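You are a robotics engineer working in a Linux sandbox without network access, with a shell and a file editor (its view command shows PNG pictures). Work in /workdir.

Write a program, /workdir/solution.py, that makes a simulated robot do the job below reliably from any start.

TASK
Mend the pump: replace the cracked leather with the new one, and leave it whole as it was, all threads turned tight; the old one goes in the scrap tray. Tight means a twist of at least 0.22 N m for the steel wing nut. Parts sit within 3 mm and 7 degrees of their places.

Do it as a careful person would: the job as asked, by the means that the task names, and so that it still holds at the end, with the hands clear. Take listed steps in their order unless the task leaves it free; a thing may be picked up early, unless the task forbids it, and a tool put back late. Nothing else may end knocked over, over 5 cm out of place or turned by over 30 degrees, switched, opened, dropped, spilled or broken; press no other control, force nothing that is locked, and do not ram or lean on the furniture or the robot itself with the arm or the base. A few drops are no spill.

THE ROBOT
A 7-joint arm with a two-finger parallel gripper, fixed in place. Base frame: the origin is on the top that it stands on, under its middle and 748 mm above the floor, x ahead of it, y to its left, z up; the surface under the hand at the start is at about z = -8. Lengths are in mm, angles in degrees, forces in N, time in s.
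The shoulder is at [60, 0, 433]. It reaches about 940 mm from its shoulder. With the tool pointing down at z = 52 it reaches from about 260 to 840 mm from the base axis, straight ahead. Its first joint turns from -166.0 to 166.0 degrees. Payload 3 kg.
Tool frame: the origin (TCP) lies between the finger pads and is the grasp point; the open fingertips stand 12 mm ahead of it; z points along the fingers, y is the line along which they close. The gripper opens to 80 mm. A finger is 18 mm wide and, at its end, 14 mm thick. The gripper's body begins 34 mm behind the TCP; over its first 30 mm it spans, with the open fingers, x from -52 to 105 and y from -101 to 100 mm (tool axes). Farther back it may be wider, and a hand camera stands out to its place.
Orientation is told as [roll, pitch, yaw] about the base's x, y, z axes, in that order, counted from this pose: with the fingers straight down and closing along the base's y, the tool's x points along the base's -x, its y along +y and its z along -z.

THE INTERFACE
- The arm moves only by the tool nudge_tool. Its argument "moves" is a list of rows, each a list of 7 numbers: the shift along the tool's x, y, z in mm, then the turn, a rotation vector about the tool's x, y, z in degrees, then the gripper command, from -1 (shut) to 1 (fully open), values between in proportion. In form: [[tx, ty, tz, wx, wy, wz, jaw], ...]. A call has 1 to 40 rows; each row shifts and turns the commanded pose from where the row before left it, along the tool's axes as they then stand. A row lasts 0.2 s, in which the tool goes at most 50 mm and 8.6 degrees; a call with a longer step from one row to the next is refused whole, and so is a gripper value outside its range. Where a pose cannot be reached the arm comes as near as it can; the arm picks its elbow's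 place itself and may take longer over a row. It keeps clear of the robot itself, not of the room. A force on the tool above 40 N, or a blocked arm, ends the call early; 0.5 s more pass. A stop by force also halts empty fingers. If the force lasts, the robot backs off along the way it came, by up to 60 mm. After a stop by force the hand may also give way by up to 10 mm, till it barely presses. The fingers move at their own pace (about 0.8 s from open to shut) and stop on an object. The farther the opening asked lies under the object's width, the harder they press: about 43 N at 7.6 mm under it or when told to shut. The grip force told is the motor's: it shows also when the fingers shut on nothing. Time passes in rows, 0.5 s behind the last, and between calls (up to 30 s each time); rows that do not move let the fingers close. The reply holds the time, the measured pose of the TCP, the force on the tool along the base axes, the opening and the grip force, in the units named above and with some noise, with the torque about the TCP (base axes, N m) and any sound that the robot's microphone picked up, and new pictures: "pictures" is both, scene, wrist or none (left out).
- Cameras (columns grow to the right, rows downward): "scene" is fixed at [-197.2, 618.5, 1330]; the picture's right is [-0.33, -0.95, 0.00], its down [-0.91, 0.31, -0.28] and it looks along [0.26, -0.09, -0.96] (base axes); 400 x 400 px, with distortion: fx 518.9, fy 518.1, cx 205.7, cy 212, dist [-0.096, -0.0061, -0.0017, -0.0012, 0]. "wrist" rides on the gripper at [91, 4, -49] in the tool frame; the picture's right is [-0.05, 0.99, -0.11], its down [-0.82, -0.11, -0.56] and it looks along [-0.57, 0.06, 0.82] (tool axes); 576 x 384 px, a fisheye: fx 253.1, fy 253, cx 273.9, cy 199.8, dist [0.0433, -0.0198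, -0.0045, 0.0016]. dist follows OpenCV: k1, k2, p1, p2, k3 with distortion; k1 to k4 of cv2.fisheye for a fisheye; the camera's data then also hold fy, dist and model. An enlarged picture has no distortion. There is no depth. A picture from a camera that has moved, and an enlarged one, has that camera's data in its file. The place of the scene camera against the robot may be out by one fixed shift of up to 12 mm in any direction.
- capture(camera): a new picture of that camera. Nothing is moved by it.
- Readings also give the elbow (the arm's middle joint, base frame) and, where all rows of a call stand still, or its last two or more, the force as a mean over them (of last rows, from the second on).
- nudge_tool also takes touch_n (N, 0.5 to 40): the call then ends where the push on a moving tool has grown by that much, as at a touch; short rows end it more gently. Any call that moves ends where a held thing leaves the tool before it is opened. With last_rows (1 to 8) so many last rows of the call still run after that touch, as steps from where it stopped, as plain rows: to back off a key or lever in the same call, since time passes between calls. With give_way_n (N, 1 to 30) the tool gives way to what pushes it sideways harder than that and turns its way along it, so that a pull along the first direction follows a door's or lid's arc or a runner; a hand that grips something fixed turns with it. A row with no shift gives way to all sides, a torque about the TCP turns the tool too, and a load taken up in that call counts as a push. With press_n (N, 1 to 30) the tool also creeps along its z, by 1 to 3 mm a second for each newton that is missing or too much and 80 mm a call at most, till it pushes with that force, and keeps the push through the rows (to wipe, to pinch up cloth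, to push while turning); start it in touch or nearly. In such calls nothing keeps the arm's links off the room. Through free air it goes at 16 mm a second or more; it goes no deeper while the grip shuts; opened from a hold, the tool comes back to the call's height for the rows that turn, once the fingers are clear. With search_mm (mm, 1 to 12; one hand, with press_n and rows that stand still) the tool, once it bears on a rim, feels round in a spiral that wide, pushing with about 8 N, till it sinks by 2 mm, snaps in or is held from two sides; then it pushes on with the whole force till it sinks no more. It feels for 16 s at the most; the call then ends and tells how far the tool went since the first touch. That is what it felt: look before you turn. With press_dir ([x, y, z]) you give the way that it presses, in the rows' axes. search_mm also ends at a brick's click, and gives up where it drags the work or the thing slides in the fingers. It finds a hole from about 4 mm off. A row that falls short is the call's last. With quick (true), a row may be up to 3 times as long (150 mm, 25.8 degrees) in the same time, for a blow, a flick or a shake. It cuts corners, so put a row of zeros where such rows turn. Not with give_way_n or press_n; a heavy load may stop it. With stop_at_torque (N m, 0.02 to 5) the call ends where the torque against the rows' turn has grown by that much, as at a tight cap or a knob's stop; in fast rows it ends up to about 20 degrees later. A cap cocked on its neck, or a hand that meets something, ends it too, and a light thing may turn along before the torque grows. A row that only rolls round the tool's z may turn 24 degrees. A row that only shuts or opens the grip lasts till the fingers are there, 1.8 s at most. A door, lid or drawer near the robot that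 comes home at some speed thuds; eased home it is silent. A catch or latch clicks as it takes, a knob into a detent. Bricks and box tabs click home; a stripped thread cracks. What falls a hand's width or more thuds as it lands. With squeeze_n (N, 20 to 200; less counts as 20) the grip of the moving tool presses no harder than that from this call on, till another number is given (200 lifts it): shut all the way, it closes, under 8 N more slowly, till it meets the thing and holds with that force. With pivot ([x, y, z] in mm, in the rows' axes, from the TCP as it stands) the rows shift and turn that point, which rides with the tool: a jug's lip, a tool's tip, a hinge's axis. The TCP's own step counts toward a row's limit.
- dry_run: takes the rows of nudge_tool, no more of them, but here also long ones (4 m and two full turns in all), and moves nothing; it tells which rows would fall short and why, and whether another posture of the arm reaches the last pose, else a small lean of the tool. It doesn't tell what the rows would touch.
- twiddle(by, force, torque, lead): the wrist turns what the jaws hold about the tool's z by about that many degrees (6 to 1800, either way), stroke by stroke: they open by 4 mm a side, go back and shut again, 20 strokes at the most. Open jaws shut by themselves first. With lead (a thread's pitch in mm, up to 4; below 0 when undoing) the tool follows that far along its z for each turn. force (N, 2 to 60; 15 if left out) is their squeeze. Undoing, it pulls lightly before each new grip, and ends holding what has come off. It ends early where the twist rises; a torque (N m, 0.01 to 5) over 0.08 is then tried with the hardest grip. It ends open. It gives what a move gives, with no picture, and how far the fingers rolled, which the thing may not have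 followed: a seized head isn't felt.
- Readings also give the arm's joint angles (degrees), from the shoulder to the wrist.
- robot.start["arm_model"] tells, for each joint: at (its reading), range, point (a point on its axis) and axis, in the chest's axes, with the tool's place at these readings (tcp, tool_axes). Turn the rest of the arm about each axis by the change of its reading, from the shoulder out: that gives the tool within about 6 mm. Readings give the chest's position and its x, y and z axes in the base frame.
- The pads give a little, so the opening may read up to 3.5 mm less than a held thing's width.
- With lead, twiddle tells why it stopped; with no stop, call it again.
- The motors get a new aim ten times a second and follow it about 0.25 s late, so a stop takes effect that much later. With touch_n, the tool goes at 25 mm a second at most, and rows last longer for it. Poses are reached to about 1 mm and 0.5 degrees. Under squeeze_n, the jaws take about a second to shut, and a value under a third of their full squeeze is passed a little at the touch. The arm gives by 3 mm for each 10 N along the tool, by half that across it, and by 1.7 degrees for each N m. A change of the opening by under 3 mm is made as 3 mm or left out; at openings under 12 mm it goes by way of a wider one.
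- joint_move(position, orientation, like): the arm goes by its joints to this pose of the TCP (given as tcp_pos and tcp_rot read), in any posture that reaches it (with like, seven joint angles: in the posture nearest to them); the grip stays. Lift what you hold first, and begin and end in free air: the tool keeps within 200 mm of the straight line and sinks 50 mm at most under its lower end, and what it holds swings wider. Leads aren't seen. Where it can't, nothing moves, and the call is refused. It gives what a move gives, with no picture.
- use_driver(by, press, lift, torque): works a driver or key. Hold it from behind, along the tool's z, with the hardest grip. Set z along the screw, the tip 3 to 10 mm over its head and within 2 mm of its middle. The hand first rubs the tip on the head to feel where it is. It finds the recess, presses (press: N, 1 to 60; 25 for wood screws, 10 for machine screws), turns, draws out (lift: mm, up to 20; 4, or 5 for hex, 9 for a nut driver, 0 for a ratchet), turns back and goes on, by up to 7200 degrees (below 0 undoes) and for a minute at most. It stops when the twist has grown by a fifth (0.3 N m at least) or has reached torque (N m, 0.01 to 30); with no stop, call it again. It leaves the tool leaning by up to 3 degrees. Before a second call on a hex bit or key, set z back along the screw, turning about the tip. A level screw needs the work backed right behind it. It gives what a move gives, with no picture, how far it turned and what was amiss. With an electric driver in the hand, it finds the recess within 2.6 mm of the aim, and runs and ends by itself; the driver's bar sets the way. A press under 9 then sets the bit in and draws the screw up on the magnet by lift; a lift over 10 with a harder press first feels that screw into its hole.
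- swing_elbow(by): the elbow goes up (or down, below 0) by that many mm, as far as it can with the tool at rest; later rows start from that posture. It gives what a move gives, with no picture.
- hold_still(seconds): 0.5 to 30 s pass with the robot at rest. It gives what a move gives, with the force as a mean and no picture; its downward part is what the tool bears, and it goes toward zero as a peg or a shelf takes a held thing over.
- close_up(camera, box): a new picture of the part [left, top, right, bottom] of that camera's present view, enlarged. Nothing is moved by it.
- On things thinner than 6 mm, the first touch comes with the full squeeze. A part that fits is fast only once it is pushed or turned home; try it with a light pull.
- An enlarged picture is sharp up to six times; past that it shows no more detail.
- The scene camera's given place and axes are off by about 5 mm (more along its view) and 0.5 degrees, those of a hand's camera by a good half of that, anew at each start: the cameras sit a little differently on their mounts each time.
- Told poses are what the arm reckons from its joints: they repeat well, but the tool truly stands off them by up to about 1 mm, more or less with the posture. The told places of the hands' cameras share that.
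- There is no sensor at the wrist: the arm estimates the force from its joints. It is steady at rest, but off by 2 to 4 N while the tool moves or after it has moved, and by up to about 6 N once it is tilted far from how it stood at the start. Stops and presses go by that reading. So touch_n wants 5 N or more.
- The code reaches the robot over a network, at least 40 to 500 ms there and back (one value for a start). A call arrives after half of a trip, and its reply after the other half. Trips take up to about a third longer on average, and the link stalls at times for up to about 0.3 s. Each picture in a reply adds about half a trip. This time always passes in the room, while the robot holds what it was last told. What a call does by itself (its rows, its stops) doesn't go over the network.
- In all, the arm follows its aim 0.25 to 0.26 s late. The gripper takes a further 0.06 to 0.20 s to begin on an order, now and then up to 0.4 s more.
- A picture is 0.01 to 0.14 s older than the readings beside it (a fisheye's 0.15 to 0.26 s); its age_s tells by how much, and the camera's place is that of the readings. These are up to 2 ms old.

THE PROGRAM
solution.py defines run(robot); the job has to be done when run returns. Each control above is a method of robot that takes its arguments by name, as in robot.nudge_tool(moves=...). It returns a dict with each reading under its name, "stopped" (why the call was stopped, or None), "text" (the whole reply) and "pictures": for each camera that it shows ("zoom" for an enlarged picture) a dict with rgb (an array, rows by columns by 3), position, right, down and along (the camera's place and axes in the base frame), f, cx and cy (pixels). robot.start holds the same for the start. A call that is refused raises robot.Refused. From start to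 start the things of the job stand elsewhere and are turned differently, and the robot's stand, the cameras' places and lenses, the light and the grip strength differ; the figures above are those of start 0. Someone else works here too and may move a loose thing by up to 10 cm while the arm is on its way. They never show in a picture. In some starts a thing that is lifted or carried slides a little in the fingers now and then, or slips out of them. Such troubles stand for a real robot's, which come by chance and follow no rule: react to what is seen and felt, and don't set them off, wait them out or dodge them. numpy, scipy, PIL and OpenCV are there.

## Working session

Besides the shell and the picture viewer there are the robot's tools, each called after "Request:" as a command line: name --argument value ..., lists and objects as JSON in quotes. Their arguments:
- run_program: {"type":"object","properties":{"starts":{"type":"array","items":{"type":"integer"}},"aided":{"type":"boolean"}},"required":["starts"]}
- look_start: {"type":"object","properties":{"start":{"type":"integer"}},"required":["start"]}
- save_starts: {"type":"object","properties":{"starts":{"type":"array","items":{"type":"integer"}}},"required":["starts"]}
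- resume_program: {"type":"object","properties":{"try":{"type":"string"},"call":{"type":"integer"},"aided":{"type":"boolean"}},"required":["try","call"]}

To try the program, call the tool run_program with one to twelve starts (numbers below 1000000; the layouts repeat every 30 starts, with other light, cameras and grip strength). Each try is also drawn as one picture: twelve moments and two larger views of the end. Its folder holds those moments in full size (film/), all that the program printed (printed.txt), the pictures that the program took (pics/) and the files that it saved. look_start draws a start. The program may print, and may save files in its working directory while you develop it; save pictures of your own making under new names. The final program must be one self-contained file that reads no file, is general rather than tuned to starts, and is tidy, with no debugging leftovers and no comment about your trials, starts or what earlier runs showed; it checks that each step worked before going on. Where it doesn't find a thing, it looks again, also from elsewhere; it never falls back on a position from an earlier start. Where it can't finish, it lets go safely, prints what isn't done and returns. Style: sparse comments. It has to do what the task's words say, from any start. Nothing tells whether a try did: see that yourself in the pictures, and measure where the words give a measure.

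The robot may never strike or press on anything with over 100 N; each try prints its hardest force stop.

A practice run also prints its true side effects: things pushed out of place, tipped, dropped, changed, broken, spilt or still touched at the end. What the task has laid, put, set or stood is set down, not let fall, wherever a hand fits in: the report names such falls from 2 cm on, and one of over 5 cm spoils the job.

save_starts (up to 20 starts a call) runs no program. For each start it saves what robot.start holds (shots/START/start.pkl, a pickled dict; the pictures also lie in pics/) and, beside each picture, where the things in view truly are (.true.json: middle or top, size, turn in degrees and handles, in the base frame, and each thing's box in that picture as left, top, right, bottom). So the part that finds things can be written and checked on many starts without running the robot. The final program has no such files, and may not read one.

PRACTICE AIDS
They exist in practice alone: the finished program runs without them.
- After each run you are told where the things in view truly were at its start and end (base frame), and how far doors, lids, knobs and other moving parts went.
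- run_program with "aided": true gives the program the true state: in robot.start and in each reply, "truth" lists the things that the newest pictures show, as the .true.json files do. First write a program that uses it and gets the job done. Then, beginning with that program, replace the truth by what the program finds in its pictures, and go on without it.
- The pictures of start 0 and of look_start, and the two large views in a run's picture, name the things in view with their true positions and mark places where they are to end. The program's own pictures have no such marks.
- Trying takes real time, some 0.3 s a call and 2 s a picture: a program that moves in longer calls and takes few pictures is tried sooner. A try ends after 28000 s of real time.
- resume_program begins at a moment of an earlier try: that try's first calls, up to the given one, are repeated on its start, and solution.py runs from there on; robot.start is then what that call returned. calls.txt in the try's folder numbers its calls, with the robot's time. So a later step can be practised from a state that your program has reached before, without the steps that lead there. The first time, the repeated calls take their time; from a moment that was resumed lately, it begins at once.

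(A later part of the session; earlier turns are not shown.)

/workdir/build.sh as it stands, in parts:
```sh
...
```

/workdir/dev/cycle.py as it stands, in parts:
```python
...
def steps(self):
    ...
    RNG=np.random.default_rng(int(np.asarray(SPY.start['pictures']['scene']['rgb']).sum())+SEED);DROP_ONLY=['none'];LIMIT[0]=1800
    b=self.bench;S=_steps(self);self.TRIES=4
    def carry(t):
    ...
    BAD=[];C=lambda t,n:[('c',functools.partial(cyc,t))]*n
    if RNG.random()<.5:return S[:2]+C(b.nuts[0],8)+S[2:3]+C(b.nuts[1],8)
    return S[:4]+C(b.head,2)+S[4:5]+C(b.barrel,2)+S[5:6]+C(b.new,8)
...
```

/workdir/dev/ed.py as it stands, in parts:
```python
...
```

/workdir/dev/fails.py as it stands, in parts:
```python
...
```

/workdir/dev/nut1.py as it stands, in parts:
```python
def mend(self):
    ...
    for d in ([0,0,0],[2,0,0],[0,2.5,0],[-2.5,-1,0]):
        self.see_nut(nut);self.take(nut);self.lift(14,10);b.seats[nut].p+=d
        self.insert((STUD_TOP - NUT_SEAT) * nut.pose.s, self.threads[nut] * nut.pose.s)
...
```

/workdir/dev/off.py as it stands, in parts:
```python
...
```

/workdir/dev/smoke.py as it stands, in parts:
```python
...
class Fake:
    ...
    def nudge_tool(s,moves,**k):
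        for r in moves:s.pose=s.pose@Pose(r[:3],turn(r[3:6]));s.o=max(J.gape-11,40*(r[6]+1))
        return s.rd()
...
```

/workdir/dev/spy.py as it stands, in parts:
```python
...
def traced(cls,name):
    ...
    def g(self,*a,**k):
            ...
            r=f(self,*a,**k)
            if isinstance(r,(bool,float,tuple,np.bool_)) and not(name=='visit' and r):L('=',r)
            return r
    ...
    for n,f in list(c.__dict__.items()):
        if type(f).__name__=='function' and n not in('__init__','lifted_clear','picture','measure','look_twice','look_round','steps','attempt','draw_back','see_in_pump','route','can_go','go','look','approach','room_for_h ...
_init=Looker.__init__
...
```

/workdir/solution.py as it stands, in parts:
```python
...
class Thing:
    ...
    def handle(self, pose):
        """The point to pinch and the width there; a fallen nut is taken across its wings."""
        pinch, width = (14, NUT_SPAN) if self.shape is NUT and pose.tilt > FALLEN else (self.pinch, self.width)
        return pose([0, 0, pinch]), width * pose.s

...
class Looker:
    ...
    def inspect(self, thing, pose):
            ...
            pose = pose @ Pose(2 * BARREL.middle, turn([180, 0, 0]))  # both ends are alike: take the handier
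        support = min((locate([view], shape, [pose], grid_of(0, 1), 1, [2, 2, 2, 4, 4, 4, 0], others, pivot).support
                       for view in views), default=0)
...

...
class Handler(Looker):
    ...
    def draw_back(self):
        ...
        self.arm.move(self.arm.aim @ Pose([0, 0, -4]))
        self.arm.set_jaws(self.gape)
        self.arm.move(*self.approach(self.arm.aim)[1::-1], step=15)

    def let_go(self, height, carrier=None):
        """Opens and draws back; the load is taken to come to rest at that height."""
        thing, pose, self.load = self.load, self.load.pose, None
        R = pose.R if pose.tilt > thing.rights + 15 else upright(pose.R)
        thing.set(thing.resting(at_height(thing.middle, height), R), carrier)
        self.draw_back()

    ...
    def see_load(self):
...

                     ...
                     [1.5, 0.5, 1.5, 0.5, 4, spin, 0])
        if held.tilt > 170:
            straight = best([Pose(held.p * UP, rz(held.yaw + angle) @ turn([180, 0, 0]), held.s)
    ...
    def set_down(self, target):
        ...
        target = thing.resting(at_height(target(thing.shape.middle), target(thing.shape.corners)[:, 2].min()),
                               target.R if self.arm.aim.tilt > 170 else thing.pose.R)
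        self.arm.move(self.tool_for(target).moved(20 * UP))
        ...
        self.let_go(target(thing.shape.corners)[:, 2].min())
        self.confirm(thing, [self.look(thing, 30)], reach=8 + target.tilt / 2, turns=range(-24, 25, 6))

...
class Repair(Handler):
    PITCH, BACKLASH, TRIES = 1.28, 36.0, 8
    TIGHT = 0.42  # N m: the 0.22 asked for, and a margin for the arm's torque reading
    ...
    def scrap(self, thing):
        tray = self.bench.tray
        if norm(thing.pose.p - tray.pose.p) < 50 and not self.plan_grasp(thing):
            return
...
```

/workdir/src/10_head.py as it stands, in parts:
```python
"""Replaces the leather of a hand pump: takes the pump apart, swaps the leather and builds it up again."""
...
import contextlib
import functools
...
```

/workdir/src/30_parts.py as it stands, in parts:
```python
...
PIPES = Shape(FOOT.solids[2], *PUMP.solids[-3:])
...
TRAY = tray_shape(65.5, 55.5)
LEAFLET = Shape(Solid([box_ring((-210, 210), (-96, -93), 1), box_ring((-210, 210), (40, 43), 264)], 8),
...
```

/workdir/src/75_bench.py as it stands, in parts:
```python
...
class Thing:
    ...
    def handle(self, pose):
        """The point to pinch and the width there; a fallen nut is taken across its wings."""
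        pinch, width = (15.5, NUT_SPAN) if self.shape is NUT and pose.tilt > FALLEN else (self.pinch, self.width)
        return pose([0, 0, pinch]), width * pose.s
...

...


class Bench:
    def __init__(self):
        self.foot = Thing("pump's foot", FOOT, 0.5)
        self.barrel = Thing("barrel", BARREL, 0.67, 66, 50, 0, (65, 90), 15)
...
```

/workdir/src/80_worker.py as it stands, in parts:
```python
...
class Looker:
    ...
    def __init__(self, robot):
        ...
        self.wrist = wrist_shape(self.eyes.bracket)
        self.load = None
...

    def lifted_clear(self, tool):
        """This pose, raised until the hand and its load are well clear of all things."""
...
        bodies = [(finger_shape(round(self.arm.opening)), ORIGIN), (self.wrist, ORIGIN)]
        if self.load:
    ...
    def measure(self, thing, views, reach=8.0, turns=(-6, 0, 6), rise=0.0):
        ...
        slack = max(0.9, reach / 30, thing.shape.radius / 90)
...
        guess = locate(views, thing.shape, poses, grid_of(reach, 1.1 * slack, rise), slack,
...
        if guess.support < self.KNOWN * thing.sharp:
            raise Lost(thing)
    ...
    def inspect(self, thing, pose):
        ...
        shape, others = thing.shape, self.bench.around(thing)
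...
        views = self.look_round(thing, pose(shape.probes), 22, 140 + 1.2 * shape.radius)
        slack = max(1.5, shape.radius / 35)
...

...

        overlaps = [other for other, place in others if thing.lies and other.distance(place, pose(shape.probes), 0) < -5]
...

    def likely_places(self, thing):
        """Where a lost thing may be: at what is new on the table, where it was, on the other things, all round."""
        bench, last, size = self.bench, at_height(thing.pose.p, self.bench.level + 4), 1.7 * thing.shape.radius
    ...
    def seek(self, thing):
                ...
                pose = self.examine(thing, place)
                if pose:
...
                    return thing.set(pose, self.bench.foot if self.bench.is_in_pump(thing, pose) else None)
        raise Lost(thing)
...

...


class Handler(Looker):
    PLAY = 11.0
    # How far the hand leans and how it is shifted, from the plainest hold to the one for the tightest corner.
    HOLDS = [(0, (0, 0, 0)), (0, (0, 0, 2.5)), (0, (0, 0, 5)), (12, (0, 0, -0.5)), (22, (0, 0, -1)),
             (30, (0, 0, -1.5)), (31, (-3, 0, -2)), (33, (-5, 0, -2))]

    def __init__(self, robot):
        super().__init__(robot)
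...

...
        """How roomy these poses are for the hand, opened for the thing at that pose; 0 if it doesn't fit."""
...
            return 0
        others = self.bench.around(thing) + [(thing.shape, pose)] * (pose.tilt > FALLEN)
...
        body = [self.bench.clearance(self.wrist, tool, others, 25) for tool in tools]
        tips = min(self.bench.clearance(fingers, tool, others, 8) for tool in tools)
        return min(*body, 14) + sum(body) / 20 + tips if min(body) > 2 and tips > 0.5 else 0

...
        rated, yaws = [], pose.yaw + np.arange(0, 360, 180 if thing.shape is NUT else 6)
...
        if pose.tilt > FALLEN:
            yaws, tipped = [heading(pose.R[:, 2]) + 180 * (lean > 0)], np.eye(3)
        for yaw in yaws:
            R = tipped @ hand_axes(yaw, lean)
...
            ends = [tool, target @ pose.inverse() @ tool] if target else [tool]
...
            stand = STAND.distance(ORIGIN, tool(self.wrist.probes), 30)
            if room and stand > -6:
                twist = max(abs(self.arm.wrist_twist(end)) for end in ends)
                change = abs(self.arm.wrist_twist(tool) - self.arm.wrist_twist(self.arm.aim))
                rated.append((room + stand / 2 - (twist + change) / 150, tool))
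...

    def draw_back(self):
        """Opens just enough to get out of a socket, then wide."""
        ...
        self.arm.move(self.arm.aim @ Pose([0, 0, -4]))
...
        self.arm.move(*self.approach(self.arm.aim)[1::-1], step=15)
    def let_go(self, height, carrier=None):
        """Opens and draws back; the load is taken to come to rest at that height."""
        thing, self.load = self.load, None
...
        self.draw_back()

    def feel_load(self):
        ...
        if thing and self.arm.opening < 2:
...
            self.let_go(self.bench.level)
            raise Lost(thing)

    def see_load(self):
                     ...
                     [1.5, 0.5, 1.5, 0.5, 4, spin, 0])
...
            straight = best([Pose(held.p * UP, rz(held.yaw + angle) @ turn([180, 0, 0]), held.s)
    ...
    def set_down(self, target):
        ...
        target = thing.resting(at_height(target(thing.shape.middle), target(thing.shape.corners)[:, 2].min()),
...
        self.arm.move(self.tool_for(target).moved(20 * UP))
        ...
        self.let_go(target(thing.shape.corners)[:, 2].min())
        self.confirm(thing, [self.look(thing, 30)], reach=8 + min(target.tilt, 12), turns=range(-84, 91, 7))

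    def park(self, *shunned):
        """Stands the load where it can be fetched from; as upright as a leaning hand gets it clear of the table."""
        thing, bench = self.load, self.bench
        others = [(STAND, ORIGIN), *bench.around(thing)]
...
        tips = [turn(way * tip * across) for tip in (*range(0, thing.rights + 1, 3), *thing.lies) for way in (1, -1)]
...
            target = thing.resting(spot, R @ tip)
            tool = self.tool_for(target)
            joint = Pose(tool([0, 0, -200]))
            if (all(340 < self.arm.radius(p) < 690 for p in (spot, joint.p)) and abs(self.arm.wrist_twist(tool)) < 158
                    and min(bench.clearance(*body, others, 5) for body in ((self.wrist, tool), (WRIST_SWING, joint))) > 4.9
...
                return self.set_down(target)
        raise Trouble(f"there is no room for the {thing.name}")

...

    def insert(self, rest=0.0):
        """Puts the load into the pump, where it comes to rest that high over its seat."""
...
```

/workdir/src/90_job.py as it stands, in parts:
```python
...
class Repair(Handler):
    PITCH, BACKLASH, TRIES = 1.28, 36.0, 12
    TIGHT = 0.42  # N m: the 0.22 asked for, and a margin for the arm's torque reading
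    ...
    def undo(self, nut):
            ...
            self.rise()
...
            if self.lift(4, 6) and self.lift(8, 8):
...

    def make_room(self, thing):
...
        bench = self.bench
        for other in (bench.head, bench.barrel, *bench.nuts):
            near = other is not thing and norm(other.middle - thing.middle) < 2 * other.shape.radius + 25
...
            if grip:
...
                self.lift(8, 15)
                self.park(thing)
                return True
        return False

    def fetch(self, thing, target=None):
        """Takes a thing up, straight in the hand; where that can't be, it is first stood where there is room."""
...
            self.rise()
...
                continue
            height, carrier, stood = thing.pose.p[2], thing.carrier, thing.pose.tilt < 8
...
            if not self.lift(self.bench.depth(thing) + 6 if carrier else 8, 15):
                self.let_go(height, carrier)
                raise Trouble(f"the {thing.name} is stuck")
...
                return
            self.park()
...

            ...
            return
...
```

```bash
cd /workdir/dev && rm -rf /tmp/src_033 && cp -r ../src /tmp/src_033 && cat > tmp.py <<'E'
from ed import *
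sub('10','import contextlib','import collections\nimport contextlib')
sub('80','''        self.load = None

    def lifted_clear''','''        self.load = None
        self.ghosts = []  # where a lost thing may be standing in the hand's way

    def lifted_clear''')
sub('80','others = self.bench.around(self.load)\n','others = self.bench.around(self.load) + self.ghosts\n')
cut('80','''        spin = 5 if thing.period or''','''        if guess.support < self.KNOWN''','''        tip = 6 if thing.pose.tilt > 8 else 0
        spin = 5 if thing.period or tip else 0
        poses = [thing.pose.moved(spin=thing.pose.R[:, 2] * roll).moved(spin=UP * angle)
                 for angle in (turns if spin else (0,)) for roll in range(-3 * tip, 3 * tip + 1, 9)]
        guess = locate(views, thing.shape, poses, grid_of(reach, 1.1 * slack, rise), slack,
                       [reach / 3, reach / 3, rise / 2 + tip / 3, tip, tip, spin, 0], self.bench.around(thing, self.load))
''')
sub('80','''        views = self.look_round(thing, pose(shape.probes), 22''','''        self.ghosts.append((shape, pose))
        views = self.look_round(thing, pose(shape.probes), 22''')
cut('80','''        support = min((locate''','''    def likely_places''','''
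        def support(view):
            showing = len(view.outline(shape, pose, others)[0]) / len(shape.visible(pose, view.camera.p))
            guess = locate([view], shape, [pose], grid_of(0, 1), 1, [2, 2, 2, 4, 4, 4, 0], others, pivot)
            return guess.support * min(1, 1.8 * showing)

        overlaps = [other for other, place in others if thing.lies and other.distance(place, pose(shape.probes), 0) < -5]
        needed = (self.SURE if overlaps else self.FOUND) * thing.sharp
        return pose if not {shape, FOOT} & {*overlaps} and min(map(support, views), default=0) > needed else None

''')
sub('80','''                if pose:
''','''                if pose:
                    self.ghosts.clear()
''')
cut('80','class Handler(Looker):','''    def draw_back''','''# tool: the tool's pose against the thing; plain: held where it is meant to be, so that it can be stood up and fitted.
Grip = collections.namedtuple("Grip", "tool width plain")


class Handler(Looker):
    PLAY = 11.0
    # How far the hand leans and how it is shifted, from the plainest hold to the one for the tightest corner.
    HOLDS = [(0, (0, 0, 0)), (0, (0, 0, 2.5)), (0, (0, 0, 5)), (12, (0, 0, -0.5)), (22, (0, 0, -1)),
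             (30, (0, 0, -1.5)), (31, (-3, 0, -2)), (33, (-5, 0, -2))]

    def __init__(self, robot):
        super().__init__(robot)
        self.grip = None

    def room_for_hand(self, thing, pose, width, tools):
        """How roomy these poses are for the hand, opened for the thing at that pose; 0 if it doesn't fit."""
        if max(abs(self.arm.wrist_twist(tool)) for tool in tools) > 155:
            return 0
        others = self.bench.around(thing) + [(thing.shape, pose)] * (pose.tilt > FALLEN)
        fingers = finger_shape(round(width + self.PLAY))
        body = [self.bench.clearance(self.wrist, tool, others, 25) for tool in tools]
        tips = min(self.bench.clearance(fingers, tool, others, 8) for tool in tools)
        return min(*body, 14) + sum(body) / 20 + tips if min(body) > 2 and tips > 0.5 else 0

    def grips(self, thing, pose, target, lean=0, shift=(0, 0, 0)):
        """Grips that take the thing at that pose and leave room to put it at the target, the roomiest first."""
        rated, yaws = [], pose.yaw + np.arange(0, 360, 180 if thing.shape is NUT else 6)
        tipped, (pinch, width) = pose.R @ upright(pose.R).T, thing.handle(pose)
        if pose.tilt > FALLEN:
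            yaws, tipped = [heading(pose.R[:, 2]) + 180 * (lean > 0)], np.eye(3)
        for yaw in yaws:
            R = tipped @ hand_axes(yaw, lean)
            tool = Pose(pinch + tipped @ rz(yaw) @ shift - 6 * R[:, 2], R)
            ends = [tool, target @ pose.inverse() @ tool] if target else [tool]
            room = self.room_for_hand(thing, pose, width, ends)
            stand = STAND.distance(ORIGIN, tool(self.wrist.probes), 30)
            if room and stand > -6:
                twist = max(abs(self.arm.wrist_twist(end)) for end in ends)
                change = abs(self.arm.wrist_twist(tool) - self.arm.wrist_twist(self.arm.aim))
                rated.append((room + stand / 2 - (twist + change) / 150, tool))
        return [Grip(pose.inverse() @ tool, width, True) for _, tool in sorted(rated, key=lambda pair: -pair[0])]

    def plain_grips(self, thing, pose, target=None):
        """The hand may lean if the thing is only to be moved aside; for a fallen one it leans so as to stand it up."""
        holds = self.HOLDS[:1] if target else self.HOLDS
        if pose.tilt > FALLEN:
            tip = pose.tilt - (90 if 90 in thing.lies and pose.tilt > 105 else thing.rights / 2)
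            leans = sorted((-48, -40, -26, -14, -1, 1, 14, 26), key=lambda lean: abs(max(3 * lean, -1.3 * lean) - tip))
            holds = [(lean, (0, 0, up)) for lean in leans for up in range(7) if not target]
        for lean, shift in holds:
            yield from self.grips(thing, pose, target, lean, shift)[:4]

    def odd_grips(self, thing):
        """Grips that pinch a thing anywhere, only to get it out of a corner; the surest first."""
        pose, rated = thing.pose, []
        points = pose(thing.shape.points)
        for lean, yaw, nip, back in itertools.product((0, -20, 20, -40), range(0, 360, 10), NIPS[thing.shape], (3, 7)):
            tool = Pose(pose(nip), hand_axes(yaw, lean)) @ Pose([0, 0, -back])
            held = tool.inverse()(points)
            held = held[(abs(held[:, 0]) < 9) & (held[:, 2] < 10)]
            left, right = (held[abs(held[:, 1] - y) < 0.7].mean(0) for y in (held[:, 1].min(), held[:, 1].max()))
            width, skew = np.ptp(held[:, 1]), norm(unit(right - left)[::2])
            if 7 < width < 68 and skew < 0.5 and max(abs(left[2]), abs(right[2])) < 8:
                grip = Grip(pose.inverse() @ tool @ Pose((left + right) * [0, 0.5, 0]), width, False)
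                rated.append((skew + abs(lean) / 80 + back / 30 + norm(nip - thing.shape.middle) / 80, grip))
        for _, grip in sorted(rated, key=lambda pair: pair[0]):
            if self.room_for_hand(thing, pose, grip.width, [pose @ grip.tool]):
                yield grip

    def first_in_reach(self, thing, grips):
        for grip in grips:
            over, behind, tool = self.approach(thing.pose @ grip.tool)
            way = [between(behind, over, share) for share in np.linspace(0, 1, 8)]
            if self.room_for_hand(thing, thing.pose, grip.width, way) and self.can_go(over, behind, tool):
                return grip
        return None

    def any_grip(self, thing):
        return self.first_in_reach(thing, itertools.chain(self.plain_grips(thing, thing.pose),
                                                          itertools.islice(self.odd_grips(thing), 40)))

    def take(self, thing, grip):
        if not grip:
            raise Trouble(f"the hand cannot get at the {thing.name}")
        arm, self.grip = self.arm, grip
        arm.set_jaws(grip.width + self.PLAY)
        if abs(arm.wrist_twist(thing.pose @ grip.tool) - arm.wrist_twist(arm.aim)) > 45:
            self.rise(thing.pose @ grip.tool)
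        self.go(self.approach(thing.pose @ grip.tool)[0])
        self.confirm(thing)
        over, behind, tool = self.approach(thing.pose @ grip.tool)
        arm.move(over)
        if not (arm.ease_to(behind) and arm.ease_to(tool)):
            arm.move(Pose(at_height(arm.aim.p, over.p[2]), over.R))
            raise Trouble(f"the hand does not get down to the {thing.name}")
        arm.set_jaws(0, squeeze_n=60)
        if not (grip.width - 6 if grip.plain else 2) < arm.opening < grip.width + 4:
            self.draw_back()
            raise Trouble(f"the fingers miss the {thing.name}")
        self.load = thing
        thing.set(thing.pose, arm)

''')
sub('80','self.arm.set_jaws(self.gape)','self.arm.set_jaws(self.grip.width + self.PLAY)')
sub('80','''            self.let_go(self.bench.level)
''','''            self.ghosts.append((thing.shape, thing.pose))
            self.let_go(self.bench.level)
''')
sub('80','''                               target.R if self.arm.aim.tilt > 170 else thing.pose.R)''','''                               target.R if self.arm.aim.tilt > 170 and self.grip.plain else thing.pose.R)''')
sub('80','''        if held.tilt > 170:''','''        if held.tilt > 170 and self.grip.plain:''')
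sub('80','reach=8 + target.tilt / 2, turns=range(-24, 25, 6))','reach=8 + min(target.tilt, 12), turns=range(-84, 91, 7))')
cut('80','''    def park(self''','''    def insert''','''    def park(self, *shunned):
        """Stands the load where it can be fetched from; as upright as a leaning hand gets it clear of the table."""
        thing, bench = self.load, self.bench
        others = [(STAND, ORIGIN), *bench.around(thing)]
        across, level = unit(thing.offset.R[1] * [1, 1, 0]), upright(thing.pose.R)
        tips = [turn(way * tip * across) for tip in (*range(0, thing.rights + 1, 3), *thing.lies) for way in (1, -1)]
        tips = (tip for tip in tips if self.tool_for(thing.resting(0 * UP, tip))(self.wrist.probes)[:, 2].min() > 5)
        tip = next(tips, np.eye(3)) if self.grip.plain else level.T @ thing.pose.R
        simple = self.grip.plain and thing.offset.tilt > 170
        for spot, change in itertools.product(bench.free_spots(thing, shunned)[:400], (0, 60, -60, 120, -120, 180)[:6 - 5 * simple]):
            R = rz(self.arm.bearing(spot) - self.arm.bearing(thing.pose.p) + change) @ level
            target = thing.resting(spot, R @ tip)
            tool = self.tool_for(target)
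            joint = Pose(tool([0, 0, -200]))
            if (all(340 < self.arm.radius(p) < 690 for p in (spot, joint.p)) and abs(self.arm.wrist_twist(tool)) < 158
                    and min(bench.clearance(*body, others, 5) for body in ((self.wrist, tool), (WRIST_SWING, joint))) > 4.9
                    and self.is_handy(thing, thing.settled(target, spot[2])) and self.can_go(tool)):
                return self.set_down(target)
        raise Trouble(f"there is no room for the {thing.name}")

    def is_handy(self, thing, pose):
        if thing is self.bench.new and pose.tilt < FALLEN:
            return len(self.grips(thing, pose, self.bench.seat(thing))) > 5
        return any(self.plain_grips(thing, pose))

''')
sub('80','''        R = pose.R if pose.tilt > thing.rights + 15 else upright(pose.R)
        thing.set(thing.resting(at_height(thing.middle, height), R), carrier)
''','''        thing.set(thing.settled(thing.pose, height), carrier)
''')
sub('80','thing, pose, self.load = self.load, self.load.pose, None','thing, self.load = self.load, None')
sub('75','''

class Bench:''','''
    def settled(self, pose, height):
        """How it comes to rest at that height when let go in that pose."""
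        return self.resting(at_height(pose(self.shape.middle), height),
                            pose.R if pose.tilt > self.rights + 15 else upright(pose.R))


class Bench:''')
sub('75','(14, NUT_SPAN)','(15.5, NUT_SPAN)')
sub('30','''TRAY = tray''','''NIPS = {NUT: [(0, 0, 7), (0, 0, 12), (-14, 0, 13), (14, 0, 13)], LEATHER: [(0, 0, 3), (0, 0, 15)],
        BARREL: [(0, 0, z) for z in (8, 24, 40, 56, 72)], HEAD: [(0, 0, 66), (0, 0, 30), (0, 0, 8), (0, -35, 34)]}
TRAY = tray''')
cut('90','''    def make_room''','''    def see_cut''','''    def make_room(self, thing):
        """Stands a loose part that hems the thing in farther off; False if there is none."""
        bench = self.bench
        for other in (bench.head, bench.barrel, *bench.nuts):
            near = other is not thing and norm(other.middle - thing.middle) < 2 * other.shape.radius + 25
            grip = near and not other.carrier and self.any_grip(other)
            if grip:
                self.take(other, grip)
                self.lift(8, 15)
                self.park(thing)
                return True
        return False

    def fetch(self, thing, target=None):
        """Takes a thing up, straight in the hand; where that can't be, it is first stood where there is room."""
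        for _ in range(6):
            self.rise()
            fitting = self.size_up(thing) and self.first_in_reach(thing, self.plain_grips(thing, thing.pose, target))
            grip = fitting or self.any_grip(thing)
            if not grip and self.make_room(thing):
                continue
            height, carrier, stood = thing.pose.p[2], thing.carrier, thing.pose.tilt < 8
            self.take(thing, grip)
            if not self.lift(self.bench.depth(thing) + 6 if carrier else 8, 15):
                self.let_go(height, carrier)
                raise Trouble(f"the {thing.name} is stuck")
            if fitting and stood and self.arm.aim.tilt > 175:
                return
            self.park()
        raise Trouble(f"the hand finds no grip on the {thing.name}")

''')
sub('90','not self.plan_grasp(thing):','not self.any_grip(thing):')
sub('90','self.take(nut)','self.take(nut, self.first_in_reach(nut, self.plain_grips(nut, nut.pose)))')
sub('90','1.28, 36.0, 8','1.28, 36.0, 12')
E
python3 tmp.py && grep -n "plan_grasp\|grasps\|gape" ../src/*.py; cat > t6.py <<'E'
from off import *
from fails import fails
for run,i in fails('033','032'):
    J,t=world(run,i);t0=time.time();g=J.any_grip(t);n=len(list(J.odd_grips(t)))
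    print(run,t.name,'n',n,g and ('plain' if g.plain else 'odd','w %.0f'%g.width,g.tool.p,'y',g.tool.R[:,1],'tilt %.0f'%(t.pose@g.tool).tilt),'%.1fs'%(time.time()-t0))
E
python3 t6.py
```

```text
033_start1 barrel n 12 ('odd', 'w 47', array([-0.47, -3.21,  7.98]), 'y', array([ 0.99, -0.15,  0.03]), 'tilt 180') 0.9s
033_start11 pump's head n 0 None 1.8s
033_start2 pump's head n 71 ('odd', 'w 56', array([ 18.04, -35.  ,  21.17]), 'y', array([ 0.82,  0.14, -0.55]), 'tilt 180') 0.7s
033_start2 barrel n 149 ('odd', 'w 49', array([-1.26, -2.87, 40.04]), 'y', array([ 0.91, -0.4 ,  0.08]), 'tilt 180') 0.9s
033_start26 barrel n 106 ('odd', 'w 64', array([ 0.12, -3.05, 39.81]), 'y', array([0.88, 0.15, 0.46]), 'tilt 180') 0.9s
033_start26 new leather n 0 None 1.0s
033_start3 barrel n 177 ('odd', 'w 49', array([ 2.06,  2.33, 39.96]), 'y', array([-0.76,  0.65,  0.07]), 'tilt 180') 0.8s
033_start8 second wing nut n 36 ('odd', 'w 43', array([-0.  ,  0.03, 14.79]), 'y', array([-0.92, -0.39, -0.01]), 'tilt 180') 1.3s
033_start9 second wing nut n 59 ('odd', 'w 43', array([ 2.97,  1.97, 13.03]), 'y', array([-0.86,  0.29, -0.41]), 'tilt 180') 1.1s
033_start9 second wing nut n 135 ('odd', 'w 41', array([-5.38,  0.89,  9.41]), 'y', array([ 0.83,  0.33, -0.45]), 'tilt 180') 1.0s
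032_start1 second wing nut n 152 ('odd', 'w 39', array([-0.01,  0.  , 15.25]), 'y', array([-1.  ,  0.04, -0.  ]), 'tilt 180') 0.9s
032_start1 second wing nut n 42 ('odd', 'w 39', array([-0.  , -0.  , 15.25]), 'y', array([-1.  , -0.02,  0.  ]), 'tilt 180') 0.9s
032_start2 second wing nut n 132 ('odd', 'w 17', array([ 0.  , -0.  , 15.13]), 'y', array([ 0.46, -0.89,  0.  ]), 'tilt 180') 1.0s
032_start2 barrel n 129 ('odd', 'w 60', array([ 1.31, -2.85, 40.06]), 'y', array([ 0.82,  0.42, -0.4 ]), 'tilt 180') 1.2s
032_start2 new leather n 1 ('plain', 'w 17', array([ 0.29,  7.7 , 16.24]), 'y', array([ 1.  , -0.04,  0.  ]), 'tilt 140') 0.5s
032_start2 second wing nut n 0 None 1.8s
```

```bash
cd /workdir/dev && cat > tmp.py <<'E'
from ed import *
sub('80','''                rated.append((skew + abs(lean) / 80 + back / 30 + norm(nip - thing.shape.middle) / 80, grip))''','''                off_middle = 4 * (abs(left[0]) + abs(right[0])) + 3 * back + norm(nip - thing.shape.middle)
                rated.append((80 * skew + abs(lean) + off_middle, grip))''')
sub('80','''        simple = self.grip.plain and thing.offset.tilt > 170
        for spot, change in itertools.product(bench.free_spots(thing, shunned)[:400], (0, 60, -60, 120, -120, 180)[:6 - 5 * simple]):
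''','''        changes = (0,) if self.grip.plain and thing.offset.tilt > 170 else (0, 60, -60, 120, -120, 180)
        for spot, change in itertools.product(bench.free_spots(thing, shunned)[:400], changes):
''')
E
python3 tmp.py && python3 t6.py | cut -c1-170; cd .. && sed -i 's/self.TRIES=4/self.TRIES=7/; s/RNG.random()<.5:/RNG.random()<.6:/' dev/cycle.py && sed -i "s/'feel_load','grasps'/'feel_load','grips','plain_grips','odd_grips','is_handy','first_in_reach'/; s/if isinstance(r,(bool,float,tuple,np.bool_)) and/if isinstance(r,Grip):L('=','plain' if r.plain else 'ODD',round(r.width),r.tool.p)\n            elif isinstance(r,(bool,float,tuple,np.bool_)) and/" dev/spy.py && sed -i 's/SEED=0/SEED=1/' dev/drop.py && sed -i 's/J.gape-11/J.grip.width if J.grip else 20/' dev/smoke.py && ./build.sh dev/spy.py dev/drop.py dev/cycle.py && cd dev && python3 smoke.py 'J.make_room(b.nuts[0])' 'J.fetch(b.nuts[0])' 'J.seek(b.head)' 'J.seek(b.tray)' 'J.scrap(b.old)' 'J.fit_part(b.barrel)' '(b.barrel.set(b.barrel.resting(b.barrel.pose.p,turn([90,0,0]))),J.fetch(b.barrel))' '(J.take(b.nuts[1],next(J.odd_grips(b.nuts[1]))),J.park())' 'J.inspect(b.foot,b.foot.pose)'
```

```text
033_start1 barrel n 12 ('odd', 'w 47', array([-0.47, -3.21,  7.98]), 'y', array([ 0.99, -0.15,  0.03]), 'tilt 180') 0.9s
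033_start11 pump's head n 0 None 1.8s
033_start2 pump's head n 71 ('odd', 'w 29', array([ -0.57, -36.33,  26.36]), 'y', array([ 0.08, -0.24,  0.97]), 'tilt 180') 0.7s
033_start2 barrel n 149 ('odd', 'w 49', array([-1.26, -2.87, 40.04]), 'y', array([ 0.91, -0.4 ,  0.08]), 'tilt 180') 0.9s
033_start26 barrel n 106 ('odd', 'w 50', array([ 0.48, -2.99,  8.01]), 'y', array([-0.98, -0.17,  0.05]), 'tilt 180') 1.0s
033_start26 new leather n 0 None 1.0s
033_start3 barrel n 177 ('odd', 'w 49', array([ 2.06,  2.33, 39.96]), 'y', array([-0.76,  0.65,  0.07]), 'tilt 180') 0.8s
033_start8 second wing nut n 36 ('odd', 'w 34', array([ 5.89, -3.39, 15.72]), 'y', array([-0.92, -0.39, -0.01]), 'tilt 180') 1.6s
033_start9 second wing nut n 59 ('odd', 'w 43', array([ 2.97,  1.97, 13.03]), 'y', array([-0.86,  0.29, -0.41]), 'tilt 180') 1.1s
033_start9 second wing nut n 135 ('odd', 'w 39', array([-7.38,  4.11, 11.11]), 'y', array([-0.74, -0.3 ,  0.6 ]), 'tilt 180') 1.0s
032_start1 second wing nut n 152 ('odd', 'w 39', array([-0.01,  0.  , 15.25]), 'y', array([-1.  ,  0.04, -0.  ]), 'tilt 180') 0.9s
032_start1 second wing nut n 42 ('odd', 'w 39', array([-0.  , -0.  , 15.25]), 'y', array([-1.  , -0.02,  0.  ]), 'tilt 180') 1.0s
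032_start2 second wing nut n 132 ('odd', 'w 17', array([ 0.  , -0.  , 15.13]), 'y', array([ 0.46, -0.89,  0.  ]), 'tilt 180') 1.0s
032_start2 barrel n 129 ('odd', 'w 49', array([ 1.48, -2.76, 24.01]), 'y', array([-0.89, -0.45,  0.06]), 'tilt 180') 1.3s
032_start2 new leather n 1 ('plain', 'w 17', array([ 0.29,  7.7 , 16.24]), 'y', array([ 1.  , -0.04,  0.  ]), 'tilt 140') 0.5s
032_start2 second wing nut n 0 None 1.9s
 1774 10032 90784 solution.py
J.make_room(b.nuts[0]) -> True
J.fetch(b.nuts[0]) -> None
J.seek(b.head) -> None
J.seek(b.tray) -> None
J.scrap(b.old) -> None
J.fit_part(b.barrel) Trouble the barrel does not go into its place
(b.barrel.set(b.barrel.resting(b.barrel.pose.p,turn([90,0,0]))),J.fetch(b.barrel)) -> (None, None)
(J.take(b.nuts[1],next(J.odd_grips(b.nuts[1]))),J.park()) -> (None, None)
J.inspect(b.foot,b.foot.pose) -> <__main__.Pose object at 0x7fded3b4a690>
```

Request:
run_program --starts '[0,6,8,9,12,13,14,15,17,20,22,23]' --aided true

```text
start 0: the program ran to its end; ended at 1802 s after 950 calls; force stops 1, the hardest at 55 N; side effects: the hand isn't clear of pp nut; picture: runs/034_start0/film.png
truly, at the start (base frame, mm): hand pump foot middle [203.0, 494.0, 60.0], turned -89.0 degrees; new leather middle [172.0, 183.0, 11.0], turned -84.0 degrees; brass pump barrel middle [190.0, 493.0, 70.0], turned -89.0 degrees; blue pump head middle [173.0, 493.0, 130.0], turned -89.0 degrees; steel wing nut middle [189.0, 547.0, 127.0], turned -89.0 degrees; steel wing nut middle [191.0, 440.0, 127.0], turned -89.0 degrees; scrap top [135.0, 694.0, -4.0], turned -51.0 degrees; hand pump leaflet middle [446.0, 431.0, 124.0], turned -93.0 degrees; spares board middle [172.0, 183.0, -4.0], turned -84.0 degrees
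truly, at the end (base frame, mm): hand pump foot middle [203.0, 494.0, 60.0], turned -89.0 degrees; new leather middle [172.0, 183.0, 11.0], turned -84.0 degrees; brass pump barrel middle [190.0, 493.0, 70.0], turned -89.0 degrees; blue pump head middle [173.0, 493.0, 130.0], turned -89.0 degrees; steel wing nut middle [189.0, 547.0, 127.0], turned -89.0 degrees; steel wing nut middle [46.0, 536.0, 2.0], turned -161.0 degrees; scrap top [135.0, 694.0, -4.0], turned -51.0 degrees; scrap tray middle [135.0, 694.0, 6.0], turned -51.0 degrees; spares board middle [172.0, 183.0, -4.0], turned -84.0 degrees; hand pump leaflet middle [446.0, 431.0, 124.0], turned -93.0 degrees
Stopped: dev time limit. Not done: c; c; c; c; take off the second wing nut; c; c; c; c; c; c; c; c.

start 6: the program ran to its end; ended at 1806 s after 1101 calls; force stops 0; side effects: none; picture: runs/034_start6/film.png
truly, at the start (base frame, mm): hand pump foot middle [553.0, 132.0, 64.0], turned -157.0 degrees; new leather middle [300.0, -29.0, 14.0], turned -134.0 degrees; brass pump barrel middle [548.0, 145.0, 74.0], turned -157.0 degrees; blue pump head middle [541.0, 160.0, 135.0], turned -157.0 degrees; steel wing nut middle [598.0, 166.0, 132.0], turned -157.0 degrees; steel wing nut middle [498.0, 123.0, 132.0], turned -157.0 degrees; scrap top [701.0, 349.0, -1.0], turned -148.0 degrees
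truly, at the end (base frame, mm): hand pump foot middle [553.0, 132.0, 64.0], turned -157.0 degrees; new leather middle [502.0, 268.0, 7.0], turned -180.0 degrees; brass pump barrel middle [404.0, 235.0, 33.0], turned -19.0 degrees; blue pump head middle [525.0, 415.0, 32.0], turned 176.0 degrees; steel wing nut middle [447.0, 297.0, 3.0], turned -41.0 degrees; steel wing nut middle [511.0, 317.0, 3.0], turned -167.0 degrees; cracked leather middle [703.0, 350.0, 10.0], turned -160.0 degrees; scrap top [701.0, 349.0, -1.0], turned -148.0 degrees; hand pump leaflet middle [739.0, 3.0, 128.0], turned -135.0 degrees; scrap tray middle [701.0, 349.0, 9.0], turned -148.0 degrees; spares board middle [300.0, -29.0, -1.0], turned -134.0 degrees
Stopped: dev time limit. Not done: c; c; c; c; c; c; c.

start 8: the program ran to its end; ended at 1802 s after 1168 calls; force stops 0; side effects: none; picture: runs/034_start8/film.png
truly, at the start (base frame, mm): hand pump foot middle [386.0, -312.0, 73.0], turned 123.0 degrees; new leather middle [251.0, -19.0, 14.0], turned 130.0 degrees; brass pump barrel middle [399.0, -304.0, 85.0], turned 123.0 degrees; blue pump head middle [415.0, -293.0, 155.0], turned 123.0 degrees; steel wing nut middle [433.0, -357.0, 151.0], turned 123.0 degrees; steel wing nut middle [365.0, -251.0, 151.0], turned 123.0 degrees; scrap top [585.0, -452.0, -2.0], turned 111.0 degrees; hand pump leaflet middle [214.0, -438.0, 126.0], turned 132.0 degrees
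truly, at the end (base frame, mm): hand pump foot middle [386.0, -312.0, 73.0], turned 123.0 degrees; new leather middle [251.0, -19.0, 14.0], turned 130.0 degrees; blue pump head middle [415.0, -293.0, 155.0], turned 123.0 degrees; steel wing nut middle [570.0, -306.0, 6.0], turned 152.0 degrees; steel wing nut middle [570.0, -246.0, 6.0], turned 126.0 degrees; scrap top [585.0, -452.0, -2.0], turned 111.0 degrees; scrap tray middle [585.0, -452.0, 8.0], turned 111.0 degrees; hand pump leaflet middle [214.0, -438.0, 126.0], turned 132.0 degrees; spares board middle [251.0, -19.0, -2.0], turned 130.0 degrees
Stopped: dev time limit. Not done: c; c; c; c; c; c; c; c.

start 9: the program ran to its end; ended at 1808 s after 960 calls; force stops 0; side effects: none; picture: runs/034_start9/film.png
truly, at the start (base frame, mm): hand pump foot middle [73.0, -569.0, 70.0], turned 126.0 degrees; new leather middle [-58.0, -284.0, 12.0], turned 128.0 degrees; brass pump barrel middle [85.0, -560.0, 81.0], turned 126.0 degrees; blue pump head middle [101.0, -548.0, 151.0], turned 126.0 degrees; steel wing nut middle [121.0, -610.0, 147.0], turned 126.0 degrees; steel wing nut middle [48.0, -509.0, 147.0], turned 126.0 degrees; scrap top [264.0, -738.0, -5.0], turned 152.0 degrees
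truly, at the end (base frame, mm): hand pump foot middle [73.0, -569.0, 70.0], turned 126.0 degrees; new leather middle [137.0, -582.0, 44.0], turned 129.0 degrees; brass pump barrel middle [210.0, -410.0, 34.0], turned -72.0 degrees; blue pump head middle [360.0, -501.0, 33.0], turned 153.0 degrees; steel wing nut middle [342.0, -443.0, 3.0], turned -51.0 degrees; steel wing nut middle [250.0, -490.0, 3.0], turned -112.0 degrees; cracked leather middle [264.0, -739.0, 7.0], turned 126.0 degrees; scrap top [264.0, -738.0, -5.0], turned 152.0 degrees; scrap tray middle [264.0, -738.0, 6.0], turned 152.0 degrees; hand pump leaflet middle [-162.0, -657.0, 123.0], turned 124.0 degrees; spares board middle [-58.0, -285.0, -4.0], turned 128.0 degrees
Stopped: dev time limit. Not done: c; c; c; c; c; c; c.

start 12: the program ran to its end; ended at 1800 s after 881 calls; force stops 0; side effects: pp leather was dropped, not set down; picture: runs/034_start12/film.png
truly, at the start (base frame, mm): hand pump foot middle [201.0, 406.0, 69.0], turned -144.0 degrees; new leather middle [-75.0, 274.0, 17.0], turned -139.0 degrees; brass pump barrel middle [194.0, 417.0, 79.0], turned -144.0 degrees; blue pump head middle [183.0, 432.0, 143.0], turned -144.0 degrees; steel wing nut middle [240.0, 450.0, 139.0], turned -144.0 degrees; steel wing nut middle [147.0, 384.0, 139.0], turned -144.0 degrees; scrap top [329.0, 583.0, 1.0], turned -175.0 degrees; hand pump leaflet middle [386.0, 254.0, 130.0], turned -150.0 degrees; scrap tray middle [329.0, 583.0, 10.0], turned -175.0 degrees
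truly, at the end (base frame, mm): hand pump foot middle [201.0, 406.0, 69.0], turned -144.0 degrees; new leather middle [117.0, 477.0, 8.0], turned -87.0 degrees; brass pump barrel middle [160.0, 584.0, 21.0], turned 29.0 degrees; blue pump head middle [31.0, 610.0, 35.0], turned -136.0 degrees; steel wing nut middle [190.0, 652.0, 5.0], turned -26.0 degrees; steel wing nut middle [115.0, 604.0, 8.0], turned -77.0 degrees; cracked leather middle [330.0, 582.0, 12.0], turned -145.0 degrees; scrap top [329.0, 583.0, 1.0], turned -175.0 degrees; scrap tray middle [329.0, 583.0, 10.0], turned -175.0 degrees; hand pump leaflet middle [386.0, 254.0, 130.0], turned -150.0 degrees; spares board middle [-75.0, 274.0, 2.0], turned -139.0 degrees
Stopped: dev time limit. Not done: c; c; c; c; c; c.

start 13: the program ran to its end; ended at 1743 s after 1216 calls; force stops 0; side effects: pp nut was dropped, not set down; picture: runs/034_start13/film.png
truly, at the start (base frame, mm): hand pump foot middle [174.0, 468.0, 64.0], turned -121.0 degrees; new leather middle [-49.0, 272.0, 12.0], turned -131.0 degrees; brass pump barrel middle [162.0, 475.0, 74.0], turned -121.0 degrees; blue pump head middle [147.0, 485.0, 137.0], turned -121.0 degrees; steel wing nut middle [192.0, 523.0, 134.0], turned -121.0 degrees; steel wing nut middle [133.0, 427.0, 134.0], turned -121.0 degrees; scrap top [335.0, 631.0, -3.0], turned -152.0 degrees
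truly, at the end (base frame, mm): hand pump foot middle [174.0, 468.0, 64.0], turned -121.0 degrees; new leather middle [-49.0, 272.0, 12.0], turned -131.0 degrees; brass pump barrel middle [162.0, 475.0, 74.0], turned -121.0 degrees; blue pump head middle [147.0, 485.0, 137.0], turned -122.0 degrees; steel wing nut middle [61.0, 596.0, 4.0], turned 13.0 degrees; steel wing nut middle [115.0, 477.0, 29.0], turned -51.0 degrees; scrap top [335.0, 631.0, -3.0], turned -152.0 degrees; scrap tray middle [335.0, 631.0, 7.0], turned -152.0 degrees; spares board middle [-49.0, 272.0, -3.0], turned -131.0 degrees
truly, parts that move: corn mill crank turns from 0 (shut) to 360 (open) degrees: -0 at the start, -0 to -0 on the way, -0 at the end
The pump is mended: new leather in, both wing nuts tight, the cracked leather in the scrap tray.

start 14: the program ran to its end; ended at 1782 s after 1376 calls; force stops 0; side effects: none; picture: runs/034_start14/film.png
truly, at the start (base frame, mm): hand pump foot middle [164.0, 481.0, 63.0], turned -127.0 degrees; new leather middle [-41.0, 289.0, 13.0], turned -127.0 degrees; brass pump barrel middle [153.0, 489.0, 73.0], turned -127.0 degrees; blue pump head middle [139.0, 500.0, 134.0], turned -127.0 degrees; steel wing nut middle [186.0, 533.0, 131.0], turned -127.0 degrees; steel wing nut middle [120.0, 446.0, 131.0], turned -127.0 degrees; scrap top [321.0, 681.0, -2.0], turned -126.0 degrees; hand pump leaflet middle [363.0, 326.0, 127.0], turned -143.0 degrees
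truly, at the end (base frame, mm): hand pump foot middle [164.0, 481.0, 63.0], turned -127.0 degrees; new leather middle [-41.0, 289.0, 13.0], turned -127.0 degrees; brass pump barrel middle [90.0, 686.0, 32.0], turned -175.0 degrees; blue pump head middle [-44.0, 669.0, 31.0], turned -118.0 degrees; steel wing nut middle [15.0, 566.0, 4.0], turned -87.0 degrees; steel wing nut middle [53.0, 620.0, 4.0], turned -138.0 degrees; cracked leather middle [322.0, 682.0, 8.0], turned -127.0 degrees; scrap top [321.0, 681.0, -2.0], turned -126.0 degrees; spares board middle [-41.0, 289.0, -2.0], turned -127.0 degrees
The pump is mended: new leather in, both wing nuts tight, the cracked leather in the scrap tray.

start 15: the program ran to its end; ended at 1807 s after 1153 calls; force stops 0; side effects: none; picture: runs/034_start15/film.png
truly, at the start (base frame, mm): hand pump foot middle [219.0, 465.0, 70.0], turned -134.0 degrees; new leather middle [-21.0, 285.0, 15.0], turned -136.0 degrees; brass pump barrel middle [209.0, 475.0, 80.0], turned -134.0 degrees; blue pump head middle [195.0, 488.0, 146.0], turned -134.0 degrees; steel wing nut middle [249.0, 518.0, 142.0], turned -134.0 degrees; steel wing nut middle [168.0, 432.0, 142.0], turned -134.0 degrees; scrap top [362.0, 639.0, -1.0], turned -145.0 degrees; hand pump leaflet middle [375.0, 323.0, 127.0], turned -139.0 degrees; spares board middle [-21.0, 285.0, 0.0], turned -136.0 degrees
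truly, at the end (base frame, mm): hand pump foot middle [219.0, 465.0, 70.0], turned -134.0 degrees; new leather middle [-21.0, 285.0, 15.0], turned -136.0 degrees; brass pump barrel middle [207.0, 475.0, 80.0], turned -134.0 degrees; blue pump head middle [201.0, 487.0, 155.0], turned -133.0 degrees; steel wing nut middle [249.0, 518.0, 142.0], turned -134.0 degrees; steel wing nut middle [-46.0, 566.0, 3.0], turned -47.0 degrees; scrap top [362.0, 639.0, -1.0], turned -145.0 degrees; spares board middle [-21.0, 285.0, 0.0], turned -136.0 degrees; hand pump leaflet middle [375.0, 323.0, 127.0], turned -139.0 degrees
Stopped: dev time limit. Not done: c; c; take off the second wing nut; c; c; c; c; c; c; c; c.

start 17: the program ran to its end; ended at 1802 s after 1358 calls; force stops 0; side effects: pp nut was turned back after it was tightened; picture: runs/034_start17/film.png
truly, at the start (base frame, mm): hand pump foot middle [218.0, 372.0, 76.0], turned -84.0 degrees; new leather middle [216.0, 56.0, 20.0], turned -86.0 degrees; brass pump barrel middle [204.0, 371.0, 86.0], turned -84.0 degrees; blue pump head middle [185.0, 369.0, 154.0], turned -84.0 degrees; steel wing nut middle [197.0, 431.0, 150.0], turned -84.0 degrees; steel wing nut middle [210.0, 311.0, 150.0], turned -84.0 degrees; scrap top [158.0, 568.0, 3.0], turned -67.0 degrees; scrap tray middle [158.0, 568.0, 13.0], turned -67.0 degrees; hand pump leaflet middle [450.0, 260.0, 132.0], turned -77.0 degrees
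truly, at the end (base frame, mm): hand pump foot middle [218.0, 372.0, 76.0], turned -84.0 degrees; new leather middle [216.0, 56.0, 20.0], turned -86.0 degrees; brass pump barrel middle [204.0, 371.0, 86.0], turned -84.0 degrees; blue pump head middle [185.0, 369.0, 154.0], turned -84.0 degrees; steel wing nut middle [197.0, 430.0, 157.0], turned -69.0 degrees; steel wing nut middle [119.0, 375.0, 11.0], turned -32.0 degrees; scrap top [158.0, 568.0, 3.0], turned -67.0 degrees; scrap tray middle [158.0, 568.0, 13.0], turned -67.0 degrees; hand pump leaflet middle [450.0, 260.0, 132.0], turned -77.0 degrees; spares board middle [216.0, 56.0, 4.0], turned -86.0 degrees
Stopped: dev time limit. Not done: take off the second wing nut; c; c; c; c; c; c; c; c.

start 20: the program ran to its end; ended at 1804 s after 1238 calls; force stops 0; side effects: none; picture: runs/034_start20/film.png
truly, at the start (base frame, mm): hand pump foot middle [240.0, 438.0, 77.0], turned -125.0 degrees; new leather middle [-10.0, 243.0, 19.0], turned -132.0 degrees; brass pump barrel middle [228.0, 447.0, 88.0], turned -125.0 degrees; blue pump head middle [212.0, 458.0, 158.0], turned -125.0 degrees; steel wing nut middle [264.0, 498.0, 154.0], turned -125.0 degrees; steel wing nut middle [192.0, 396.0, 154.0], turned -125.0 degrees; scrap top [389.0, 610.0, 2.0], turned -124.0 degrees; hand pump leaflet middle [406.0, 296.0, 131.0], turned -131.0 degrees
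truly, at the end (base frame, mm): hand pump foot middle [240.0, 438.0, 77.0], turned -125.0 degrees; new leather middle [-10.0, 243.0, 19.0], turned -132.0 degrees; brass pump barrel middle [228.0, 447.0, 88.0], turned -125.0 degrees; blue pump head middle [213.0, 458.0, 158.0], turned -125.0 degrees; steel wing nut middle [264.0, 498.0, 154.0], turned -125.0 degrees; steel wing nut middle [122.0, 577.0, 7.0], turned 130.0 degrees; scrap top [389.0, 610.0, 2.0], turned -124.0 degrees; scrap tray middle [389.0, 610.0, 13.0], turned -124.0 degrees
Stopped: dev time limit. Not done: c; c; c; c; take off the second wing nut; c; c; c; c; c; c; c; c.

start 22: the program ran to its end; ended at 1804 s after 988 calls; force stops 0; side effects: none; picture: runs/034_start22/film.png
truly, at the start (base frame, mm): hand pump foot middle [474.0, 148.0, 69.0], turned -143.0 degrees; new leather middle [234.0, -32.0, 13.0], turned -135.0 degrees; brass pump barrel middle [465.0, 160.0, 80.0], turned -143.0 degrees; blue pump head middle [454.0, 175.0, 147.0], turned -143.0 degrees; steel wing nut middle [513.0, 196.0, 143.0], turned -143.0 degrees; steel wing nut middle [417.0, 123.0, 143.0], turned -143.0 degrees; scrap top [615.0, 317.0, -3.0], turned -126.0 degrees; hand pump leaflet middle [609.0, -71.0, 125.0], turned -147.0 degrees
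truly, at the end (base frame, mm): 
Stopped: dev time limit. Not done: c; c; c; c; c; c; c; take off the second wing nut; c; c; c; c; c; c; c; c.

start 23: the program ran to its end; ended at 1801 s after 1044 calls; force stops 0; side effects: pp foot is still touched; picture: runs/034_start23/film.png
truly, at the start (base frame, mm): hand pump foot middle [165.0, 463.0, 67.0], turned -145.0 degrees; new leather middle [-76.0, 265.0, 12.0], turned -138.0 degrees; brass pump barrel middle [157.0, 475.0, 77.0], turned -145.0 degrees; blue pump head middle [146.0, 490.0, 143.0], turned -145.0 degrees; steel wing nut middle [205.0, 509.0, 139.0], turned -145.0 degrees; steel wing nut middle [109.0, 441.0, 139.0], turned -145.0 degrees; scrap top [292.0, 651.0, -4.0], turned -131.0 degrees; spares board middle [-76.0, 265.0, -3.0], turned -138.0 degrees
truly, at the end (base frame, mm): hand pump foot middle [165.0, 463.0, 67.0], turned -145.0 degrees; new leather middle [140.0, 602.0, 15.0], turned -84.0 degrees; brass pump barrel middle [-29.0, 446.0, 33.0], turned -172.0 degrees; blue pump head middle [-11.0, 589.0, 32.0], turned -136.0 degrees; steel wing nut middle [154.0, 641.0, 3.0], turned -97.0 degrees; steel wing nut middle [61.0, 642.0, 1.0], turned -75.0 degrees; cracked leather middle [294.0, 651.0, 7.0], turned -145.0 degrees; scrap top [292.0, 651.0, -4.0], turned -131.0 degrees; scrap tray middle [292.0, 651.0, 6.0], turned -131.0 degrees; hand pump leaflet middle [363.0, 304.0, 125.0], turned -122.0 degrees; spares board middle [-77.0, 265.0, -3.0], turned -137.0 degrees
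Stopped: dev time limit. Not done: c; c; c; c; c; c; c.
```

```bash
cd /workdir && ./cy.sh 034
```

```text
0: 255:DN OK| 420:DN OK| 516:DN 578:fingers miss the N 602:  # 430 nudge 1 {'squeeze_n': 60} t 784.8 [214.1, 377.8, 10.7] [0.8, 39.6, -139.9] F [-2.5, 1.3, 5.2] Tz -0.19 o 10.7 g 43.4 stopped in 623:lostN OK| 780:DN OK| 1244:DN 1298:T 
12: 528:DH OK| 630:DH OK| 752:lostB 800:DB 859:hand does not get down to the B 926:FAIL| 991:DL OK| 1178:DL OK| 1277:DL 1283:T 
13: 263:DN OK| 357:DN 424:room 427:nogetN 440:room 443:nogetN 456:room 459:nogetN 472:room 475:nogetN 488:room 491:nogetN 492:FAIL| 739:DN OK| 826:lostN 876:DN OK| 1011:DN OK| 1108:DN OK| 1245:DN OK| 1378:DN OK| 1475:DN OK| 1623:DN OK| 
14: 715:DH OK| 845:DH OK| 978:DB OK| 1138:DB OK| 1267:arm does not reach 1357:room 1360:nogetL 1451:room 1454:nogetL 1545:room 1548:nogetL 1639:room 1642:nogetL 1733:room 1736:nogetL 1827:room 1830:nogetL 1831:FAIL| 
15: 362:DN 431:hand does not get down to the N OK| 565:DN OK| 700:DN 783:hand does not get down to the N OK| 865:DN OK| 1078:DN OK| 1242:DN 1336:fingers miss the N 1347:lostN OK| 1434:DN 1603:T 
17: 313:DN OK| 491:DN 1249:Trouble there is no room for the N OK| 1328:DN OK| 1425:DN 1471:room 1474:nogetN 1487:room 1490:nogetN 1503:room 1506:nogetN 1519:room 1522:nogetN 1536:room 1539:nogetN 1540:FAIL| 1701:T 
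20: 318:DN OK| 645:hand finds no grip on the N 860:DN 918:hand does not get down to the N OK| 1019:DN OK| 1368:hand finds no grip on the N 1567:DN OK| 1733:DN 1818:T 
22: 305:DN 367:hand does not get down to the N OK| 532:DN 1285:T 
23: 527:DH OK| 614:lostH 661:DH OK| 871:DB OK| 1040:DB OK| 1272:DL OK| 1373:DL 1434:hand does not get down to the L 1530:T 
6: 659:DH OK| 860:DH OK| 994:DB OK| 1089:DB OK| 1328:DL OK| 1442:DL 1568:T 
8: 268:DN OK| 364:DN OK| 472:DN OK| 621:lostN 671:DN OK| 825:DN OK| 921:DN 978:fingers miss the N 1042:hand does not get down to the N OK| 1139:DN 1198:fingers miss the N 1209:lostN OK| 1346:DN OK| 1660:T 
9: 509:DH OK| 603:DH OK| 771:DB 832:hand was stopped on its way 839:lostB OK| 925:DB OK| 1095:DL OK| 1196:DL 1367:T 
```

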